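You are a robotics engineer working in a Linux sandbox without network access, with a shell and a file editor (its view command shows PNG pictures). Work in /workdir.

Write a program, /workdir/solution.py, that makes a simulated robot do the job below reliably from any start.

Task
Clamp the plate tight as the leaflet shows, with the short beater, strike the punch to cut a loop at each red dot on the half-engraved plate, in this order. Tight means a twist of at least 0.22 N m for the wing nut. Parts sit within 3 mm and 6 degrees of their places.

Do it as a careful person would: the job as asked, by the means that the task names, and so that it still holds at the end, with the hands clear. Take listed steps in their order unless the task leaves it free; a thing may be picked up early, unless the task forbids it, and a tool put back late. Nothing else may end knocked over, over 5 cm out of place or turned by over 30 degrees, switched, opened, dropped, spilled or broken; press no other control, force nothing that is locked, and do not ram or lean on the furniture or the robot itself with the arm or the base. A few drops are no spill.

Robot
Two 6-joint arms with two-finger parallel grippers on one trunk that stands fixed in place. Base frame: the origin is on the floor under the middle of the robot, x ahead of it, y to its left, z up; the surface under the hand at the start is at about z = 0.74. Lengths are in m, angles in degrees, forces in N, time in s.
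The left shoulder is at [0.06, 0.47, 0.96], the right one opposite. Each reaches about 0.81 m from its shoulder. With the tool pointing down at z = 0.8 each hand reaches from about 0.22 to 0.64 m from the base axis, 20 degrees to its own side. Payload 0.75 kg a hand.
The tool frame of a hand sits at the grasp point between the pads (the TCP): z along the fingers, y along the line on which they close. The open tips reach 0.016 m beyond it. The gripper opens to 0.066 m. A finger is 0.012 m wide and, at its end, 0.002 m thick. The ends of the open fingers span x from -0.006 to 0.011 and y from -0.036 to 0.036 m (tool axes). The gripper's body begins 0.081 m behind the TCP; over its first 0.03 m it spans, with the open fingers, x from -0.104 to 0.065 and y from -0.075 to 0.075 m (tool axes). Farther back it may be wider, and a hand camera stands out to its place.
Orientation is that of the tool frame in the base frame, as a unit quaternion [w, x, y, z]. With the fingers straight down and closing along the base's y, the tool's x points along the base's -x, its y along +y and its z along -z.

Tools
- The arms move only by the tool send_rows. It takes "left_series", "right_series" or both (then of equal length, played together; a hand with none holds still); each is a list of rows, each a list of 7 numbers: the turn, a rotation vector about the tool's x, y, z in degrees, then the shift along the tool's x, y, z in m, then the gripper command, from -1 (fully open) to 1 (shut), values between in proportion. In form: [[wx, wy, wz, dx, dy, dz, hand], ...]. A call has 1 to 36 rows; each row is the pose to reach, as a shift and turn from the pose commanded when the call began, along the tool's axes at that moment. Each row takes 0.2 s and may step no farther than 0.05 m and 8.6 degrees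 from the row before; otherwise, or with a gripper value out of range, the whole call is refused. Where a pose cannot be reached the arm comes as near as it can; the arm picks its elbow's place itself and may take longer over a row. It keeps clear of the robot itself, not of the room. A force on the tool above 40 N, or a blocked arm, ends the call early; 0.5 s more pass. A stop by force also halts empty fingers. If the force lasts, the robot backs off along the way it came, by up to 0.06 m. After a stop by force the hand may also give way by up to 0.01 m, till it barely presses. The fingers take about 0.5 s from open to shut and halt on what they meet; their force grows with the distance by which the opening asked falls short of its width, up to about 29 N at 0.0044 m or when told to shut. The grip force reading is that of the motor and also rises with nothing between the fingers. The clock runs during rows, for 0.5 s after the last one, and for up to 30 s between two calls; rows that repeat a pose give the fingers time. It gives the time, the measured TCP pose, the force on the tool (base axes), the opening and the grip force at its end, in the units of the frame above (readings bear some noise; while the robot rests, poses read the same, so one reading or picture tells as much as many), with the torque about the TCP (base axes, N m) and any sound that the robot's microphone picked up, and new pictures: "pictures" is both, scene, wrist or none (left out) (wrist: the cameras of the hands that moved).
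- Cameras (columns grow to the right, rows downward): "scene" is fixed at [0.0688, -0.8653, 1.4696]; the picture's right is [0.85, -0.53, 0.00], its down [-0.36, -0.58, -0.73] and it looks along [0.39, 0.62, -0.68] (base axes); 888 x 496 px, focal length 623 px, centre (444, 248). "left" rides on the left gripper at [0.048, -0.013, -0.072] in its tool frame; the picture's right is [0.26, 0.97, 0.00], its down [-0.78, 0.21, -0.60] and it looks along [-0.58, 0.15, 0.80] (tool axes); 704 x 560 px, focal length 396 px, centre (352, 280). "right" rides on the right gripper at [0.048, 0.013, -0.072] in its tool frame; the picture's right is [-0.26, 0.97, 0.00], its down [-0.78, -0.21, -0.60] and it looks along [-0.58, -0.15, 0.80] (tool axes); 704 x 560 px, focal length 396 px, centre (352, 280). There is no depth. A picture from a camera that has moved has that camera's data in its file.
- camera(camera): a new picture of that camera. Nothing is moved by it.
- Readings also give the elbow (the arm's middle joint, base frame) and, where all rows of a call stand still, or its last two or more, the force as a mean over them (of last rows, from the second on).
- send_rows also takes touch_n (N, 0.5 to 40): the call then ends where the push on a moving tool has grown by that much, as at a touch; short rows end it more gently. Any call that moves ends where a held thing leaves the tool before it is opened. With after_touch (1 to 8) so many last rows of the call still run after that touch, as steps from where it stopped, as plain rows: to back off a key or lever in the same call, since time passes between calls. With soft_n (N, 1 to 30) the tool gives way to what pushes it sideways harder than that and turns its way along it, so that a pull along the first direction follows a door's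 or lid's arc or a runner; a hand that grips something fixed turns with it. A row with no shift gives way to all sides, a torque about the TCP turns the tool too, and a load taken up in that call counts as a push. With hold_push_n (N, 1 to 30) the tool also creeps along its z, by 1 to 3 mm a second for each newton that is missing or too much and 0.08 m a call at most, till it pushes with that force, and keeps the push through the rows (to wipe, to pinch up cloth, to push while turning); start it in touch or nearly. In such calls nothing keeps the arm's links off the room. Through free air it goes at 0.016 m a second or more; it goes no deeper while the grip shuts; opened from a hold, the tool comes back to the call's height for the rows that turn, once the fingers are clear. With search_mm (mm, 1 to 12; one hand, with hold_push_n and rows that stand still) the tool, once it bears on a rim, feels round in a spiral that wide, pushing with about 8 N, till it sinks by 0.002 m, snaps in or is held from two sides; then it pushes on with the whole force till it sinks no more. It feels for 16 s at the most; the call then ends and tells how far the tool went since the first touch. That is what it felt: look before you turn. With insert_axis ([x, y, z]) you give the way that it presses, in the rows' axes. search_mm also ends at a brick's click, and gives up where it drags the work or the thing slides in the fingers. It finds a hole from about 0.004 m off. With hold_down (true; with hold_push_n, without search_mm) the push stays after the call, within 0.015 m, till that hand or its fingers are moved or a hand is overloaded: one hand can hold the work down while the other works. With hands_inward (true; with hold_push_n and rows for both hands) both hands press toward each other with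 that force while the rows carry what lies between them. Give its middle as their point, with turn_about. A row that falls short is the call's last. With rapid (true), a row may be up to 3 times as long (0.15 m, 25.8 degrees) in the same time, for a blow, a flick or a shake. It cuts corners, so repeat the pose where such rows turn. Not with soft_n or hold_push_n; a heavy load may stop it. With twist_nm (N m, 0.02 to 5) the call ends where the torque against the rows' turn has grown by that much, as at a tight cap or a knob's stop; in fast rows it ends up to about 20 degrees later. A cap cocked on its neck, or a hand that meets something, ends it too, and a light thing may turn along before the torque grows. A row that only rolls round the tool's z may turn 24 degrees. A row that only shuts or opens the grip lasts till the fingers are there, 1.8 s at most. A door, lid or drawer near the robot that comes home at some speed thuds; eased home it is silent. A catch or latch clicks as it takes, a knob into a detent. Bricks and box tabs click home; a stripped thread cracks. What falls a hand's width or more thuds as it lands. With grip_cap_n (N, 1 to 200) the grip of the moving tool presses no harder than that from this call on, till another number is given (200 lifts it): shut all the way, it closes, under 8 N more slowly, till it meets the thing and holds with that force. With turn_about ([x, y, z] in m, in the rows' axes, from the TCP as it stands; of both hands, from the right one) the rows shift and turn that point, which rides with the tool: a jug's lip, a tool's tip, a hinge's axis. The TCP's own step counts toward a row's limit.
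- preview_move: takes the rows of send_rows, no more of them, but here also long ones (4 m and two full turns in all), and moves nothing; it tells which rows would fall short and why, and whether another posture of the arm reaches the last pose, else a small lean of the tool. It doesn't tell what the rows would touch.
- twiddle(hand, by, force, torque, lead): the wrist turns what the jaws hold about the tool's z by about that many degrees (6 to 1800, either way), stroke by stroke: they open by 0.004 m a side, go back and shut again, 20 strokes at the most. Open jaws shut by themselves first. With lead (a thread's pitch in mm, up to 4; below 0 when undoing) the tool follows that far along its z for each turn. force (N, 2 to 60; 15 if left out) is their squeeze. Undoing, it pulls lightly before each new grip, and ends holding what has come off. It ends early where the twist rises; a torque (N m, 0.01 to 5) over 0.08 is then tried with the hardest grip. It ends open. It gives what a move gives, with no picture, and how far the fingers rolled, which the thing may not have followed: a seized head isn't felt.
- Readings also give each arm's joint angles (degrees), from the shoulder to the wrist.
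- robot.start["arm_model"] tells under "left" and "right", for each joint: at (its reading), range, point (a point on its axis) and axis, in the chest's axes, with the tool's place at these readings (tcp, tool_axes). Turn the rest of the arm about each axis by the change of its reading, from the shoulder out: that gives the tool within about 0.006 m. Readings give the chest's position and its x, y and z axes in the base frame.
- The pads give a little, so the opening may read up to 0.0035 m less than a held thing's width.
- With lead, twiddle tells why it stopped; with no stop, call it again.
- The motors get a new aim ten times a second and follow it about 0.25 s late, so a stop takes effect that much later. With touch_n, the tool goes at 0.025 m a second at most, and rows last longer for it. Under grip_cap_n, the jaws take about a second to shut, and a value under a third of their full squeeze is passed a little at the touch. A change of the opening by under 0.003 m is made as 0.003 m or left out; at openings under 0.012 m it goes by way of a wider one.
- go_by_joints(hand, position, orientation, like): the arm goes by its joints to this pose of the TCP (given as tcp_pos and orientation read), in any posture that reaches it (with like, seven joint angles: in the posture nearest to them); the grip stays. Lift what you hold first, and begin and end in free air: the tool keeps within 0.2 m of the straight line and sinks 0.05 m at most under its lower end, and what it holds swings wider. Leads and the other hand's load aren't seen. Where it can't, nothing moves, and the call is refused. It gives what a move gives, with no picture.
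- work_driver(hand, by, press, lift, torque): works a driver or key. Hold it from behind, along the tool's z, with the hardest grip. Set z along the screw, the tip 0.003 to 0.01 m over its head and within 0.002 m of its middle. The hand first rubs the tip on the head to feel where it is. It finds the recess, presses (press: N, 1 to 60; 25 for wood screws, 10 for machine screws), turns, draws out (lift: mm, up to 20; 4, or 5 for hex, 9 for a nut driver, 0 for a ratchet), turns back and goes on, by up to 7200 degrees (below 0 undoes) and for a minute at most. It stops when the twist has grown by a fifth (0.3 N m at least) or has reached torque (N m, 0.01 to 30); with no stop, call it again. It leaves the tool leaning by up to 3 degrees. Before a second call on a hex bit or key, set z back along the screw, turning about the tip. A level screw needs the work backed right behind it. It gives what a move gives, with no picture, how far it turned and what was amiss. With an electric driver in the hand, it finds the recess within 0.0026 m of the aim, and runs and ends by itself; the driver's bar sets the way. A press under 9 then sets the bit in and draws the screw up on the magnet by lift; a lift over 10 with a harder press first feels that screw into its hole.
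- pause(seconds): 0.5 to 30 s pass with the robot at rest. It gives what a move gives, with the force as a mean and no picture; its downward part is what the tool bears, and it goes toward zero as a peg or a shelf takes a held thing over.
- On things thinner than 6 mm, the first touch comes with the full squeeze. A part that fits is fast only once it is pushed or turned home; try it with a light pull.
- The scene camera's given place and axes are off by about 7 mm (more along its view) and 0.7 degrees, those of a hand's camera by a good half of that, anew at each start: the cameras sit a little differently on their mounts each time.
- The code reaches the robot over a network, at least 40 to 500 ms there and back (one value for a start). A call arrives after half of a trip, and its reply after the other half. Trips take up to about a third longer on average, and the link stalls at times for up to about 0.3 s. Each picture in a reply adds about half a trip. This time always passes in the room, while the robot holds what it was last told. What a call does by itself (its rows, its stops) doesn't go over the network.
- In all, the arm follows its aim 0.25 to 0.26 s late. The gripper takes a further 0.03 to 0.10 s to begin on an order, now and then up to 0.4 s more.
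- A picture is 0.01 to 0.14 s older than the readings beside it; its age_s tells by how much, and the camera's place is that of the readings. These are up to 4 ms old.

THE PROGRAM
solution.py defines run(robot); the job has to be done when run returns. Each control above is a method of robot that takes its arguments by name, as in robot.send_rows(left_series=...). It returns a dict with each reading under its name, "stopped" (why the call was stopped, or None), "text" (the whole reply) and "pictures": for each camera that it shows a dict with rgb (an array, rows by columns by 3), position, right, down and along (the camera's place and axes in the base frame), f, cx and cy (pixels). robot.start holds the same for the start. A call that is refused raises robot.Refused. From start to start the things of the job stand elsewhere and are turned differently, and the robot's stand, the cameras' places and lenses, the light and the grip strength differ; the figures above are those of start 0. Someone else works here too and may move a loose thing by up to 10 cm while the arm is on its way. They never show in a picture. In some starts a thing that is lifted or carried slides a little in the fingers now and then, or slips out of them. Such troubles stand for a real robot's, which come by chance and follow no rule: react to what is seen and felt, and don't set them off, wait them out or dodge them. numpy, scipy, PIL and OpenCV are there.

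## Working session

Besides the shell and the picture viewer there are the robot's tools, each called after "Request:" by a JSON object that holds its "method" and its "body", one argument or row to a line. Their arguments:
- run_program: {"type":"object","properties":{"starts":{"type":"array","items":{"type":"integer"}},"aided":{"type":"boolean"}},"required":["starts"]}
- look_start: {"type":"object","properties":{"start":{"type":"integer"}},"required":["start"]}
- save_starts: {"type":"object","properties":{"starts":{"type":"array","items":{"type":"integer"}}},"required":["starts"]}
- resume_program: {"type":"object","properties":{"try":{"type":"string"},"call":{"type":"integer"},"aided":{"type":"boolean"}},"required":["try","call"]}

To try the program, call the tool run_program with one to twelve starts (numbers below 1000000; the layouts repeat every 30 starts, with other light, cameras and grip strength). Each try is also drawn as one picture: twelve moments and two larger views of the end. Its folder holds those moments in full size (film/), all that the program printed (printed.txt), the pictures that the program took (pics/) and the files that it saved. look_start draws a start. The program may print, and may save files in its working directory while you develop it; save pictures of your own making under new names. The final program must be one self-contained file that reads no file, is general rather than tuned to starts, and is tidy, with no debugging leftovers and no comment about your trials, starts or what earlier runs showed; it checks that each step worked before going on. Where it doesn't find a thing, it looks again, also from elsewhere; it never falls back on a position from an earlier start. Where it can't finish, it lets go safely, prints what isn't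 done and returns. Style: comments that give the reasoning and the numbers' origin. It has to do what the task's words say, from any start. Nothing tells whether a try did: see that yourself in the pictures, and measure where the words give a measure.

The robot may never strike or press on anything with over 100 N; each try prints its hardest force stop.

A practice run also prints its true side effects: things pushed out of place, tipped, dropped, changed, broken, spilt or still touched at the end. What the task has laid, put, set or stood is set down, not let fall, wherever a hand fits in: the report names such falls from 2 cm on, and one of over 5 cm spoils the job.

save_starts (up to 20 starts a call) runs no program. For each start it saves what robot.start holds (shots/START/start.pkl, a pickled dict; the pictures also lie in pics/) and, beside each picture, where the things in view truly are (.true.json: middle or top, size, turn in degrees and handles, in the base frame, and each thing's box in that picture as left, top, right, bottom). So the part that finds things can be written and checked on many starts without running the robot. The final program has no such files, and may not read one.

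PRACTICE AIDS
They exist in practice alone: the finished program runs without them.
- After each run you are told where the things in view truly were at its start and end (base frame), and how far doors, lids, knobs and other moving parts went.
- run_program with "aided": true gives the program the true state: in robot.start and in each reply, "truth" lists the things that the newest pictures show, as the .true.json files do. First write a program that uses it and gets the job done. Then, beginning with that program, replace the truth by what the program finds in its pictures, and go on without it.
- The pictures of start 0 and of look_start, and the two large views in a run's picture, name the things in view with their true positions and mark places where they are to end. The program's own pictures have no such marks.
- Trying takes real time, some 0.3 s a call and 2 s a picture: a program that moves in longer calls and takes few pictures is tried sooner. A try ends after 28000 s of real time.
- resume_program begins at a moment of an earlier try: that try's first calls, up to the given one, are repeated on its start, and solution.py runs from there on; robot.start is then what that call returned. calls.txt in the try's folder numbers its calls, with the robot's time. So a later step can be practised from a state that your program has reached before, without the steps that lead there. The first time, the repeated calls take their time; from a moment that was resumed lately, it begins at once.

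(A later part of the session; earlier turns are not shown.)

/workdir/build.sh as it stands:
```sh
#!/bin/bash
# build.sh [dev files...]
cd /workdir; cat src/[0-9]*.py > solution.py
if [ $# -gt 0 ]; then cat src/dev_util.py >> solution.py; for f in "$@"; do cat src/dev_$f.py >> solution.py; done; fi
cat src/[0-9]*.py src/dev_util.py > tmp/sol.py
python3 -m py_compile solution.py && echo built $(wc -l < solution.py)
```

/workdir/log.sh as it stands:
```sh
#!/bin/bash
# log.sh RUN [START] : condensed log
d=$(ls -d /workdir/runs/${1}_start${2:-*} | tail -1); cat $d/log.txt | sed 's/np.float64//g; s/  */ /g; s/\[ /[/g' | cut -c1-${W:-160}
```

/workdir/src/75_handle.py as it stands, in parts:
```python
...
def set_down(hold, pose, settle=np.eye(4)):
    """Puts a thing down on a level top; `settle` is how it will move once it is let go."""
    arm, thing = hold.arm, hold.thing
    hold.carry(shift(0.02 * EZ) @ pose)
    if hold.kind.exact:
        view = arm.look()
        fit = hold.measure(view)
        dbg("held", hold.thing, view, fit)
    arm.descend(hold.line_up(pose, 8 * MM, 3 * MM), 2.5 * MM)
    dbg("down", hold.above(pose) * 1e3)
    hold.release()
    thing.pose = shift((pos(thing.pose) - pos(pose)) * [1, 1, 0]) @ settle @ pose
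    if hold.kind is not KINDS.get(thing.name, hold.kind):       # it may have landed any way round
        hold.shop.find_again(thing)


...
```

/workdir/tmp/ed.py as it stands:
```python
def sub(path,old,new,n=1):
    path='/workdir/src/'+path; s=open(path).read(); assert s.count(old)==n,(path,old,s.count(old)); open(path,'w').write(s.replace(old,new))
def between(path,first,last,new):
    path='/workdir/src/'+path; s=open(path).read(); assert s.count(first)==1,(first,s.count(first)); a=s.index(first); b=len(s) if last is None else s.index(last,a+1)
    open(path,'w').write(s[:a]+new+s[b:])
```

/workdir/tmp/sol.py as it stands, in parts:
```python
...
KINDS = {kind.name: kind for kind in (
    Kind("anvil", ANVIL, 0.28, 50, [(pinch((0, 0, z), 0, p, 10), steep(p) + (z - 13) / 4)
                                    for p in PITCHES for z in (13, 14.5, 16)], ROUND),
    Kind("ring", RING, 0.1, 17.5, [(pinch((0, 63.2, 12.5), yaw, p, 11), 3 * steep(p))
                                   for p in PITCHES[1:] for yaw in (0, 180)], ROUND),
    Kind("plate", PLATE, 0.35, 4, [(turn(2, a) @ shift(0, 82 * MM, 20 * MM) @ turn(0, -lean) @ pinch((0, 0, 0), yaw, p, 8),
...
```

```bash
cd /workdir && cat src/85_strike.py
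```

```text
# ----------------------------------------------------------------------------------------------
# Striking the punch. One hand holds it from the side, well under its head. The other holds the
# beater at its balance and strikes with the thick end; between blows it stands aside, and its
# camera tells where the tip is and what has become of the dot.
# ----------------------------------------------------------------------------------------------

KINDS["punch"] = Kind("punch", PUNCH, 0.1, 11.6,
                      [(pinch((0, 0, z), 0, p, 6), abs(p - 74) / 15 + (z - 60) / 15)
                       for p in (68, 74, 80) for z in (60, 66, 72)], ROUND, play=((4, 0.5, 0.8), (1, 1.5, 1)))
KINDS["punch"].wide = 45 * MM                   # its head and its lean in the stand must pass too
# Off the table it can be taken only with the very ends of the fingers.
FALLEN_PUNCH = Kind("punch", PUNCH, 0.1, 12, [(pinch((0, 0, 75), 0, p, d), abs(p - 70) / 15 + (d - 11) / 2)
                                              for p in (55, 62, 70, 78) for d in (11, 12.5)], ROUND)
KINDS["beater"] = Kind("beater", BEATER, 0.3, 46,
                       [(pinch((x, 0, 19), yaw, p, 4), steep(p) + abs(x - 16) / 12)
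                        for p in PITCHES[:-3] for x in (10, 16, 22) for yaw in (0, 180)], np.eye(4),
                       play=((8, 2, 2), (1, 6, 1)))
KINDS["beater"].held_shape = BEATER.plain(2.5)
PUNCH_IN_GLARE = PUNCH.plain(1.2)
PUNCH_LENGTH = PUNCH.corners[:, 2].max()
FACE = turn(1, 90) @ shift(-125 * MM, 0, -21 * MM)      # the beater as it stands on its thick end
SWING = 0.16                                    # height from which it strikes
# How far the command of a blow goes beyond the punch's head, row by row. A blow that dwells there is
# harder, but it bends the wrist, and that turns the beater in the fingers.
BLOWS = ([0.07], [0.06, 0.06], [0.07, 0.07], [0.08, 0.08], [0.08, 0.08])


def plan_strikes(shop, punch, beater, dots, holding=None):
    """The moves that take punch and beater, unless `holding` has taken the punch already.
    Each ends at the turn in which the tool is held over the dots."""
    holder = holding.side if holding else shop.nearest_arm(punch.middle).side
    striker = SIDES[holder == SIDES[0]]
    starts = {thing: start_station(shop, thing, shop.terrain(thing)) for thing in (punch, beater)}
    skin = np.concatenate([cover(solid, 8 * MM) for solid in BEATER.solids])

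    def moves(thing, side, costs):
        """From the costs at the dots, by grip and turn: the moves, the cheapest first."""
        kind, start, k = KINDS[thing.name], starts[thing], SIDES.index(side)
        costs = costs + (start.costs[k] + kind.grip_costs)[:, None]
        for grip, spin in zip(*np.unravel_index(np.argsort(costs, None), costs.shape)):
            yield SimpleNamespace(kind=kind, side=side, grip=kind.grips[grip], cost=costs[grip, spin],
                                  start=start.poses[start.choice[k, grip]], end=ROUND[spin])

    def striking(holding, dot):
        """What each grip and turn of the beater costs with the other hand holding the punch on a dot."""
        q = ik(holder, shift(dot) @ holding.end @ holding.grip)
        terrain = Terrain(shop.standing(punch, beater) + arm_shapes(holder, q, holding.kind.width))
        kind, heads = KINDS["beater"], shift(dot + PUNCH_LENGTH * EZ) @ ROUND @ FACE
        costs = pose_costs(striker, heads @ kind.grips[:, None], terrain, (kind.width,), kind.mass, SWING)
        # Beater and fingers have to pass that hand, the more widely the better, and a blow overshoots.
        for aside, cost in ((0, np.inf), (5, 0.8), (10, 0.4)):
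            swayed = shift(circle(aside * MM, -aside * MM, n=6))[:, None, None] @ heads
            for T, points in ((swayed, skin), (swayed @ kind.grips[:, None], finger_points(kind.width)[::4])):
                gaps = terrain.gap(terrain.wide, T.reshape(-1, 4, 4), points).reshape(T.shape[:3])
                costs += np.where(gaps.min(0) < 2 * MM, cost if points is skin else min(cost, 1), 0)
        return costs

    kind = KINDS["punch"]
    tools = shift(dots)[:, None, None] @ ROUND @ kind.grips[:, None]
    costs = pose_costs(holder, tools, shop.terrain(punch, beater), (kind.width,), kind.mass, 0.07).max(0)
    best, best_cost = None, np.inf
    for first in [holding] if holding else itertools.islice(moves(punch, holder, costs), 12):
        if first.cost < best_cost - 0.5:
            second = next(moves(beater, striker, np.max([striking(first, dot) for dot in dots], 0)))
            if first.cost + second.cost < best_cost:
                best, best_cost = (first, second), first.cost + second.cost
    if best is None:
        raise Failed("the hands do not reach the dots with punch and beater")
    return best


def find_dot(view, near):
    """The middle of a red dot, 6 mm across, and by how much it is redder than the brass round it."""
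    chart = Chart(near[:2] - 0.012, near[:2] + 0.012, near[2], 0.2 * MM)
    F, seen = chart.lay(view)
    redder = chart.band(F[..., 1], seen, 0, 3)[0] - chart.band(F[..., 1], seen, 3.2, 4.5)[0]
    redder *= seen & (np.linalg.norm(chart.points - near, axis=-1) < 7 * MM)
    return chart.peak(redder), redder.max()


def find_point(view, dot, near):
    """Where the punch's dark point ends on the plate, within 5 mm of a guess; None if it does not show."""
    # In this mix of red and green, dot and brass are equally bright.
    colours = [np.median(sample(view.image, view.project(dot + circle(r * MM, 0))), 0)[:2] for r in (1.8, 4.2)]
    light = view.image[..., :2] @ np.linalg.lstsq(colours, np.ones(2), 0.05)[0].astype(np.float32)
    # Nearly upright lines in a plane that faces the camera: the point is the one that stays dark longest.
    eye = pos(view.camera)
    across, slope = unit(np.cross(near - eye, EZ)), (eye - near)[2] / np.linalg.norm((eye - near)[:2])
    side, lean, up = np.meshgrid(np.arange(-5, 5, 0.15), np.arange(-0.15, 0.16, 0.025),
                                 np.arange(-7, 7 + 9 / slope, 0.2) * slope, indexing="ij")
    lines = (near + MM * ((side + lean * up)[..., None] * across + up[..., None] * EZ)).reshape(-1, up.shape[-1], 3)
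    flank = MM * (1.3 + 0.06 * abs(up[0, 0, :, None])) * across
    left, middle, right = (sample(light, view.project(lines + s * flank)) for s in (-1, 0, 1))
    dark = np.clip(np.minimum(np.minimum(left, right), 1.2) - middle, 0, 0.45)
    k = np.argmax(np.cumsum(dark[:, ::-1] - 0.12, 1).max(1))
    steps = np.correlate(dark[k], np.r_[-np.ones(10), 0, np.ones(10)] / 10, "valid")[:51]
    ray = lines[k, 10 + np.argmax(steps)] - eye
    return eye + ray * (near - eye)[2] / ray[2] if steps.max() > 0.1 else None


def shows_loop(view, dot, others):
    """Whether a pale line runs round a dot; None if too much of the brass there is hidden or in glare."""
    rays = dot + np.arange(2.5, 14, 0.25)[:, None, None] * circle(MM, 0)
    blue = sample(view.image[..., 2], view.project(rays))
    clear = view.inside(view.project(rays[30])) & ~view.hidden(rays[30], others) & (blue[-12:].min(0) < 215)
    # A fresh cut is a quarter bluer than even the brightest brass 2 mm beside it; grain is under a tenth.
    ridges = ((blue[8:-8] + 10) / (np.maximum(blue[:-16], blue[16:]) + 10)).max(0)
    dbg("ridge", clear.mean(), np.median(ridges[clear]) if clear.any() else 0.0)
    return bool(np.median(ridges[clear]) > 1.12) if clear.mean() > 0.55 else None


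def turn_back(hold, home):
    """A blow can swing the beater round in the fingers till its thick end meets the hand. So the hand
    comes down on an arc about the thin end, which stays on the table and turns it back."""
    arm, tool, skin = hold.arm, home @ hold.grip, hold.skin
    swings = about(BEATER.corners[:, 0].min() * EX, turn(1, np.arange(-70, -5, 10)))
    arc = shift(pos(home @ swings @ hold.grip) - pos(tool)) @ tool
    hold.skin = np.r_[skin, apply(about(pos(hold.grip), turn(1, -55)), skin)]
    hold.carry(shift(0.03 * EZ) @ arc[0] @ inv(hold.grip))
    hold.skin = skin
    arm.follow([posture(arm.side, T, arm.q) for T in arc], 0.01)


def sight_stand(shop, arm, tool=None):
    """Sees where the punch's stand is now, from near a tool pose or else from above; gives the views."""
    stand, = shop.named("stand")
    for attempt in range(3):
        if tool is None:
            views = shop.peek(arm, stand.middle + 0.06 * EZ, 0.15, -60, 10)
        else:
            shop.travel(arm, lookout(shop, arm, stand, shift(pos(stand.pose)) @ tool, shop.terrain()))
            views = [arm.look()]
        fit = refit(shop, views, stand)
        dbg("stand", stand, *views, fit, (pos(fit.pose) - pos(stand.pose)) * 1e3)
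        if fit.match > 0.45:
            stand.pose = fit.pose
            return views
        shop.find_again(stand)
    raise Failed("the punch's stand is not seen clearly")


def find_punch(shop, punch):
    """Looks for the punch in its stand, and else wherever it may have fallen."""
    stand, = shop.named("stand")
    last, punch.pose = punch.pose, stand.pose @ shift(PUNCH_IN_STAND * EZ)
    views = sight_stand(shop, shop.nearest_arm(stand.middle))
    punch.pose = stand.pose @ shift(PUNCH_IN_STAND * EZ)
    fit = refit(shop, views, punch)
    dbg("punch in stand?", punch, *views, fit)
    if fit.match < 0.4:
        punch.pose = shift(pos(last)) @ turn(1, 90)
        shop.find_again(punch)


def return_punch(hold, pose):
    """Stands the punch in its stand, turned as in this pose."""
    shop, arm, punch = hold.shop, hold.arm, hold.thing
    shop.end_waiting()
    upright = shift(PUNCH_IN_STAND * EZ) @ turn(2, heading(pose[:3, 0]))
    sight_stand(shop, arm, upright @ hold.grip)
    seat = shift(pos(shop.named("stand")[0].pose)) @ upright
    depth = STAND.corners[:, 2].max() - PUNCH_IN_STAND
    for attempt in range(4):
        hold.carry(shift((depth + 0.015) * EZ) @ seat)
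        view = arm.look()
        fit = hold.measure(view)
        dbg("punch over stand", punch, view, fit)
        arm.descend(hold.line_up(shift((depth - 8 * MM) * EZ) @ seat, 0.015, MM))
        if hold.above(seat) < depth - 4 * MM:
            break
        arm.rise(0.015, 0.006)
        hold.settled = hold.grip
    else:
        raise Failed("the punch does not go into its stand")
    arm.follow(arm.line(arm.tool, shift(1.5 * MM * EZ) @ seat @ hold.grip, 0.005), 0.004)
    dbg("in stand", (pos(hold.pose) - pos(seat)) * 1e3, arm.force)
    hold.release(0.002)
    arm.set_grip(KINDS["punch"].wide)
    arm.follow(arm.line(arm.tool, arm.tool @ shift(0, 0, -0.035)), 0.01)
    punch.pose = seat
    view = arm.look()
    fit = refit(shop, [view], punch)
    dbg("punch back", punch, view, fit)
    if fit.match < 0.4:
        raise Moved(punch)


def pick_up_punch(shop, punch):
    """Takes the punch from where it has fallen to its stand."""
    kind, terrain = FALLEN_PUNCH, shop.terrain(punch)
    seat = shop.named("stand")[0].pose @ shift(PUNCH_IN_STAND * EZ)
    for attempt in range(3):
        move = Move(kind, *(Station(kind, T, terrain, (kind.width, kind.wide)) for T in (punch.pose, seat)))
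        dbg("pick up", move.side, move.cost)
        hold = np.isfinite(move.cost) and take(shop, punch, move)
        if hold:
            return return_punch(hold, move.end)
    raise Failed("no hand can pick up the punch")


class Chasing:
    """Both hands at work on the clamped plate."""

    def __init__(self, shop):
        self.shop = shop
        self.plate, self.stand = shop.named("plate")[0], shop.named("stand")[0]
        self.tools = shop.named("punch")[0], shop.named("beater")[0]
        self.dots = apply(self.plate.pose, DOTS)
        self.uncut = list(range(len(DOTS)))
        self.holding = self.striking = None     # the plans for punch and beater
        self.home = None                        # where the beater was first taken, till it is back
        self.post = None                        # the posture in which the striking arm stands aside
        self.poor = []                          # directions from which the dots showed badly
        self.bias = np.zeros(3)                 # where the holding arm must aim, less where the dot is

    @property
    def punch(self):
        return self.shop.hold_on(self.tools[0])

    @property
    def beater(self):
        return self.shop.hold_on(self.tools[1])

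    def take_punch(self):
        shop, punch = self.shop, self.tools[0]
        for attempt in range(4):
            if self.punch:
                return
            # A second view from the side tells how far away the slim punch is.
            views = sight_stand(shop, shop.nearest_arm(self.stand.middle))
            punch.pose = self.stand.pose @ shift(PUNCH_IN_STAND * EZ)
            self.holding = plan_strikes(shop, *self.tools, self.dots)[0]
            take(shop, punch, self.holding, 0.05, views)
        raise Failed("the punch could not be taken")

    def take_beater(self):
        shop, beater = self.shop, self.tools[1]
        for attempt in range(4):
            if self.beater:
                self.home = self.beater.origin if self.home is None else self.home
                return
            self.striking = plan_strikes(shop, *self.tools, self.dots, self.holding)[1]
            take(shop, beater, self.striking)
        raise Failed("the beater could not be taken")

    def return_beater(self):
        if self.home is not None:
            self.take_beater()
            if self.beater.measure(self.beater.arm.look()).match < 0.45:
                turn_back(self.beater, self.home)
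            set_down(self.beater, self.home)
            self.home = None

    def mind_punch(self, *poses):
        """Makes the holding arm an obstacle for the other, as it is and with the punch at these poses."""
        hold, arm = self.punch, self.punch.arm
        self.shop.waiting, self.shop.in_the_way = arm, []
        for q in [arm.q] + [ik(arm.side, T @ hold.grip) for T in poses]:
            self.shop.in_the_way += arm_shapes(arm.side, q, arm.opening) + [(PUNCH, fk(arm.side, q) @ inv(hold.grip))]

    def screens(self):
        """What may hide the punch or the plate from the striking hand's camera."""
        return self.shop.solids(self.plate.middle, self.plate) + [
            (solid, T) for shape, T in self.shop.in_the_way if shape is not PUNCH for solid in shape.solids]

    def aside(self, dot):
        """A posture of the striking arm from which its camera sees the tip on a dot, past the beater."""
        shop, hold, n = self.shop, self.beater, 12000
        arm, terrain = hold.arm, shop.terrain()
        # Random turns of the hand, each with the dot at a random place in the upper part of the picture.
        yaw, lean, pitch, u, v, distance = shop.rng.uniform((-70, -35, -90, -0.75, -0.55, 0.13),
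                                                            (70, 35, 90, 0.75, 0.1, 0.26), (n, 6)).T
        axes = turn(2, yaw) @ self.striking.end @ FACE @ self.striking.grip @ turn(0, lean) @ turn(1, pitch)
        sight = arm.mount @ shift(distance[:, None] * unit(np.c_[u, v, np.ones(n)]))
        tools = shift(dot - pos(axes @ sight)) @ axes
        marks = dot + np.r_[circle(5, 0, n=4), circle(13, 0, n=8), circle(7, 20, n=4), circle(7, 45, n=4)] * MM
        view, seen = imagined(arm, np.eye(4), arm.opening), apply(inv(tools), marks).reshape(-1, 3)
        beater = [(solid, inv(hold.grip)) for solid in BEATER.solids]
        clear = (view.inside(view.project(seen), 20) & ~view.hidden(seen, beater, 3 * MM)).reshape(n, -1)
        # The lines of sight have to come out of the plate inside its rim.
        eyes, rim = pos(tools @ arm.mount), pos(self.plate.pose) + 0.03 * EZ
        rays = eyes[:, None] - marks
        exits = marks + rays * np.maximum(rim - marks, 0)[:, 2:] / np.maximum(rays[..., 2:], MM)
        clear &= np.linalg.norm((exits - rim)[..., :2], axis=-1) < PLATE.hollow[0] * MM + 3 * MM
        q = ik(arm.side, tools)
        far = abs(q - ik(arm.side, shift(dot + PUNCH_LENGTH * EZ) @ self.striking.end @ FACE @ hold.grip)).max(1)
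        reserve = lifting_reserve(arm.side, q, arm.load)
        # Seen from straight above, the plate mirrors the ceiling lights.
        scores = (3 * clear.mean(1) - 5 * distance - abs(angle_between(eyes - dot, EZ) - 48) / 25 - (far / 90) ** 2
                  - (2 * np.maximum(1.2 - reserve, 0)) ** 2 - sum(2 * np.exp(-(angle_between(eyes - dot, way) / 18) ** 2)
                                                                  for way in self.poor))
        scores[(joint_room(q) < 3) | (reserve < 0.4) | ~clear[:, :4].all(1)] = -np.inf
        others, skin = self.screens(), hand_skin(arm, arm.opening)
        best, best_score = None, -np.inf
        for k in np.argsort(-scores):
            if scores[k] <= best_score:
                break
            if terrain.gap(terrain.wide, tools[k:k + 1], skin)[0] > 0.015:
                hidden = imagined(arm, tools[k], arm.opening).hidden(marks, others, 3 * MM)
                score = scores[k] - 3 * (hidden & clear[k]).mean() - 3 * (hidden | ~clear[k])[:12].mean()
                if score > best_score:
                    best, best_score = q[k], score
        if best is None:
            raise Failed("there is no view of the punch's tip")
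        dbg("aside", best_score, best, lifting_reserve(arm.side, best, arm.load))
        return best

    def watch(self, k):
        """Looks from aside till dot k shows well. Gives the view, the dot's place there, what may hide
        things, and whether its loop is cut."""
        for attempt in range(6):
            hold = self.beater
            self.post = self.aside(self.dots[k]) if self.post is None else self.post
            if abs(hold.arm.q - self.post).max() > 3:
                self.shop.travel(hold.arm, self.post)
            view = hold.arm.look()
            held = hold.measure(view)
            others = self.screens() + [(solid, hold.pose) for solid in BEATER.solids]
            fit = fit_shape([view], PLATE, self.plate.pose, freedom([2, 2, 1], [0.4] * 3), (10, 7, 5, 3, 3), others)
            dot, redder = find_dot(view, apply(fit.pose, DOTS)[k] if fit.match > 0.4 else self.dots[k])
            cut = shows_loop(view, dot, others)
            dbg("watch", view, (BEATER, held), (PLATE, fit), float(redder), cut, (dot - self.dots[k]) * 1e3,
                untwist(self.striking.grip @ inv(hold.grip)) * ([1e3] * 3 + [57.3] * 3))
            # A dot is redder by 0.4 to 0.8, but by under 0.1 where the plate mirrors a lamp.
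            if redder > 0.3 and cut is not None:
                return view, dot, others, cut
            self.look_elsewhere(view, dot)
            if held.match < 0.45:
                self.poor.pop()                 # it was the beater that was in the way
                self.return_beater()
                self.take_beater()
        raise Failed("a dot on the plate is not seen clearly")

    def sight_tip(self, view, offset, dot, others):
        """Where the punch's tip stands, and whether that is exact. `offset` is how the two arms differ."""
        hold = self.punch
        for pivot in (0, 6, -6, 12, -12, 18, -18):
            grip = hold.grip @ turn(1, pivot)
            guess = shift(offset) @ hold.arm.tool @ inv(grip)
            guess[2, 3] = dot[2]
            fit = fit_shape([view], PUNCH_IN_GLARE, guess, freedom([4, 4, 0.2], [2, 2, 0.01]), (14, 9, 6, 4, 3, 3), others)
            if fit.match > (0.55 if pivot else 0.45):
                dbg("tip", view, (PUNCH, fit), pivot, (pos(fit.pose) - dot) * 1e3, angle_between(fit.pose[:3, 2], EZ))
                if pivot:
                    hold.grip = hold.settled = grip
                point = None if pivot else find_point(view, dot, pos(fit.pose))
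                return pos(fit.pose) if point is None else point, point is not None
        point = find_point(view, dot, dot)
        return point, point is not None

    def stand_punch(self, k):
        """Stands the punch on dot k; gives False if the loop there turns out to be cut already."""
        hold, arm = self.punch, self.punch.arm
        view = arm.look()
        fit = hold.measure(view, ())
        dbg("punch", view, (PUNCH, fit), untwist(self.holding.grip @ inv(hold.grip)) * ([1e3] * 3 + [57.3] * 3))
        for attempt in range(12):
            goal = shift(self.dots[k] + self.bias) @ self.holding.end
            arm.descend(hold.line_up(goal, 10 * MM), 3 * MM)
            # The tip is on the plate when the hand no longer follows the shoulder's command.
            for _ in range(4):
                before = hold.above(goal)
                arm.ease([arm.dipped(arm.aim, 3 * MM)], 0.003)
                dbg("lower", before * 1e3, hold.above(goal) * 1e3)
                if before - hold.above(goal) < 1.3 * MM:
                    break
            self.mind_punch()
            view, dot, others, cut = self.watch(k)
            if cut:
                return False
            tip, exact = self.sight_tip(view, dot - self.dots[k] - self.bias, dot, others)
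            if tip is not None:
                miss = (tip - dot) * [1, 1, 0]
                self.bias = pos(hold.pose) - self.dots[k] - miss
                dbg("miss", exact, miss * 1e3, (pos(hold.pose) - pos(goal)) * 1e3, arm.force, self.bias * 1e3, tru(self.shop, self.beater.arm, 'punch'))
                # The joints' jumps scatter the tip by about a millimetre; the dot's radius is three.
                if exact and np.linalg.norm(miss) < (1.1 + 0.15 * attempt) * MM:
                    return True
            if not exact and attempt % 3 == 2:
                self.look_elsewhere(view, dot)
            arm.rise(10 * MM, 0.006)
        raise Failed("the punch does not come to stand on its dot")

    def look_elsewhere(self, view, dot):
        self.post = None
        self.poor.append(pos(view.camera) - dot)

    def blow(self, beyond):
        """One blow, by the shoulder alone. The arm trails its command by a quarter of a second, so the
        command goes some way beyond the punch's head for the beater to be at speed when it gets there."""
        hold, arm = self.beater, self.beater.arm
        head = shift(pos(self.punch.pose @ shift(PUNCH_LENGTH * EZ)) - self.bias) @ self.striking.end @ FACE
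        touch = posture(arm.side, head @ hold.grip, arm.q)
        top = arm.dipped(touch, -SWING)
        self.shop.travel(arm, top)
        depths = [beyond[0] - 0.13, *beyond, -0.015]        # 0.13 m is nearly a rapid row's limit
        with contextlib.suppress(Stopped):      # the blow has landed all the same
            arm.drive(top, [arm.dipped(touch, depth) for depth in depths], 0.15, rapid=True)
        if arm.reply["stopped"]: dbg("STOP", arm.reply["stopped"])
        arm.follow([top], 0.03)

    def cut(self, k):
        """Strikes, harder each time, till a loop shows round dot k."""
        goal = shift(self.dots[k] + self.bias) @ self.holding.end
        self.mind_punch(goal, shift(0.02 * EZ) @ goal)
        self.post = self.aside(self.dots[k])
        self.shop.travel(self.beater.arm, self.post)
        for beyond in BLOWS:
            cut = not self.stand_punch(k)
            if not cut:
                self.blow(beyond)
                view, dot, _, cut = self.watch(k)
                dbg("blow", k, beyond, cut, tru(self.shop, self.beater.arm, 'punch'), tru(self.shop, self.beater.arm, 'plate'))
                if not cut and beyond is not BLOWS[0]:
                    self.look_elsewhere(view, dot)
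            self.punch.arm.rise(0.015, 0.006)
            self.mind_punch()
            if cut:
                return self.uncut.remove(k)
        raise Failed("the blows cut no loop")

    def work(self):
        """Goes on from wherever the work stands."""
        shop, (punch, beater) = self.shop, self.tools
        if not (self.punch or shop.in_stand(punch)):
            self.return_beater()
            pick_up_punch(shop, punch)
        if self.uncut:
            self.take_punch()
            self.punch.carry(shift(self.dots[self.uncut[0]] + 0.03 * EZ) @ self.holding.end)
            self.mind_punch()
            self.take_beater()
            while self.uncut:
                self.cut(self.uncut[0])
        self.return_beater()
        if self.punch:
            return_punch(self.punch, self.punch.origin)

    def finish(self):
        shop, missing = self.shop, []
        for attempt in range(10):
            try:
                shop.end_waiting()
                while missing:
                    (find_punch if missing[0].name == "punch" else Shop.find_again)(shop, missing[0])
                    missing.pop(0)
                return self.work()
            except (Lost, Stopped) as trouble:
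                missing += get_clear(shop, trouble)
        raise Failed("punch and beater keep slipping or catching")
```

```bash
cd /workdir && W=200 ./log.sh 082 143 | tail -40
```

```text
[330 665s] straps [array([0.54, -0.16, 0.75]), array([0.62, -0.17, 0.75]), array([0.41, -0.26, 0.75])]
[331 737s] anchor [0.03 -0.08 -0.11 0.09 0.09 -0.21]
[333 744s] anchor [0.04 0.02 0.01 -0.31 -0.18 -0.02]
[337 752s] find strap 0 [(0.82)] [328.33 3.92 748.67] [-0. 1. 0.]
[337 752s] found [0.33 0. 0.75] [-0. 1. 0.]
[337 752s] fetch strap False right 4.76 [0.33 0. 0.75] [0.33 -0.22 0.75]
[339 760s] take strap m0.14/165 [1.8 -0.6 0.2] #45
[339 760s] TROUBLE the strap is not where it was
[347 780s] find strap 0 [(0.86)] [317.49 -71.23 748.97] [0. 1. 0.]
[347 780s] now [0.32 -0.07 0.75] [0. 1. 0.] [41.6 -206.4 -24.5] y-90.0 t0 [122.6 -210.4 -24.5] y83.0 t0 [-177.4 -109.3 -21.5] y-80.0 t90
[347 780s] fetch strap True right 1.544 [0.32 -0.07 0.75] [0.34 -0.16 0.75]
[350 794s] take strap m0.65/167 [-0.6 1.4 -0.1] #46
[355 801s] line_up 3 1.541 1.297
[356 802s] descend 0 -0.1096 -0.2461 1.389 5.688
[357 804s] at [0.23 -0.94 0.65] [1.07 -0.18 -0.21] 11.852562
[358 805s] width 0.0119
[359 807s] lifted strap 8.318 8.082 [2.72 0.69] [0.9 0. -6.1]
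[361 816s] held strap m0.88/85 #47
[362 818s] line_up 0 1.722 0.3353
[363 818s] descend 0 0.5 0.1492 1.285 7.974
[364 820s] down -0.04525
[371 837s] find strap 0 [(0.99)] [346.15 -160.16 740.12] [-0. -0. 1.]
[371 837s] now [0.35 -0.16 0.75] [-0. -0. 1.] [41.6 -206.4 -24.5] y-90.0 t0 [122.6 -210.4 -24.5] y83.0 t0 [-177.4 -109.3 -21.5] y-80.0 t90
```

```bash
cd /workdir/tmp && python3 - <<'E'
from ed import *
sub('75_handle.py','''    if hold.kind is not KINDS.get(thing.name, hold.kind):       # it may have landed any way round''','''    if hold.kind is not KINDS[thing.name]:      # it may have landed any way round''')
E
cd .. && ./build.sh r && cp -r src tmp/src_bak_s15
```

```text
built 3182
```

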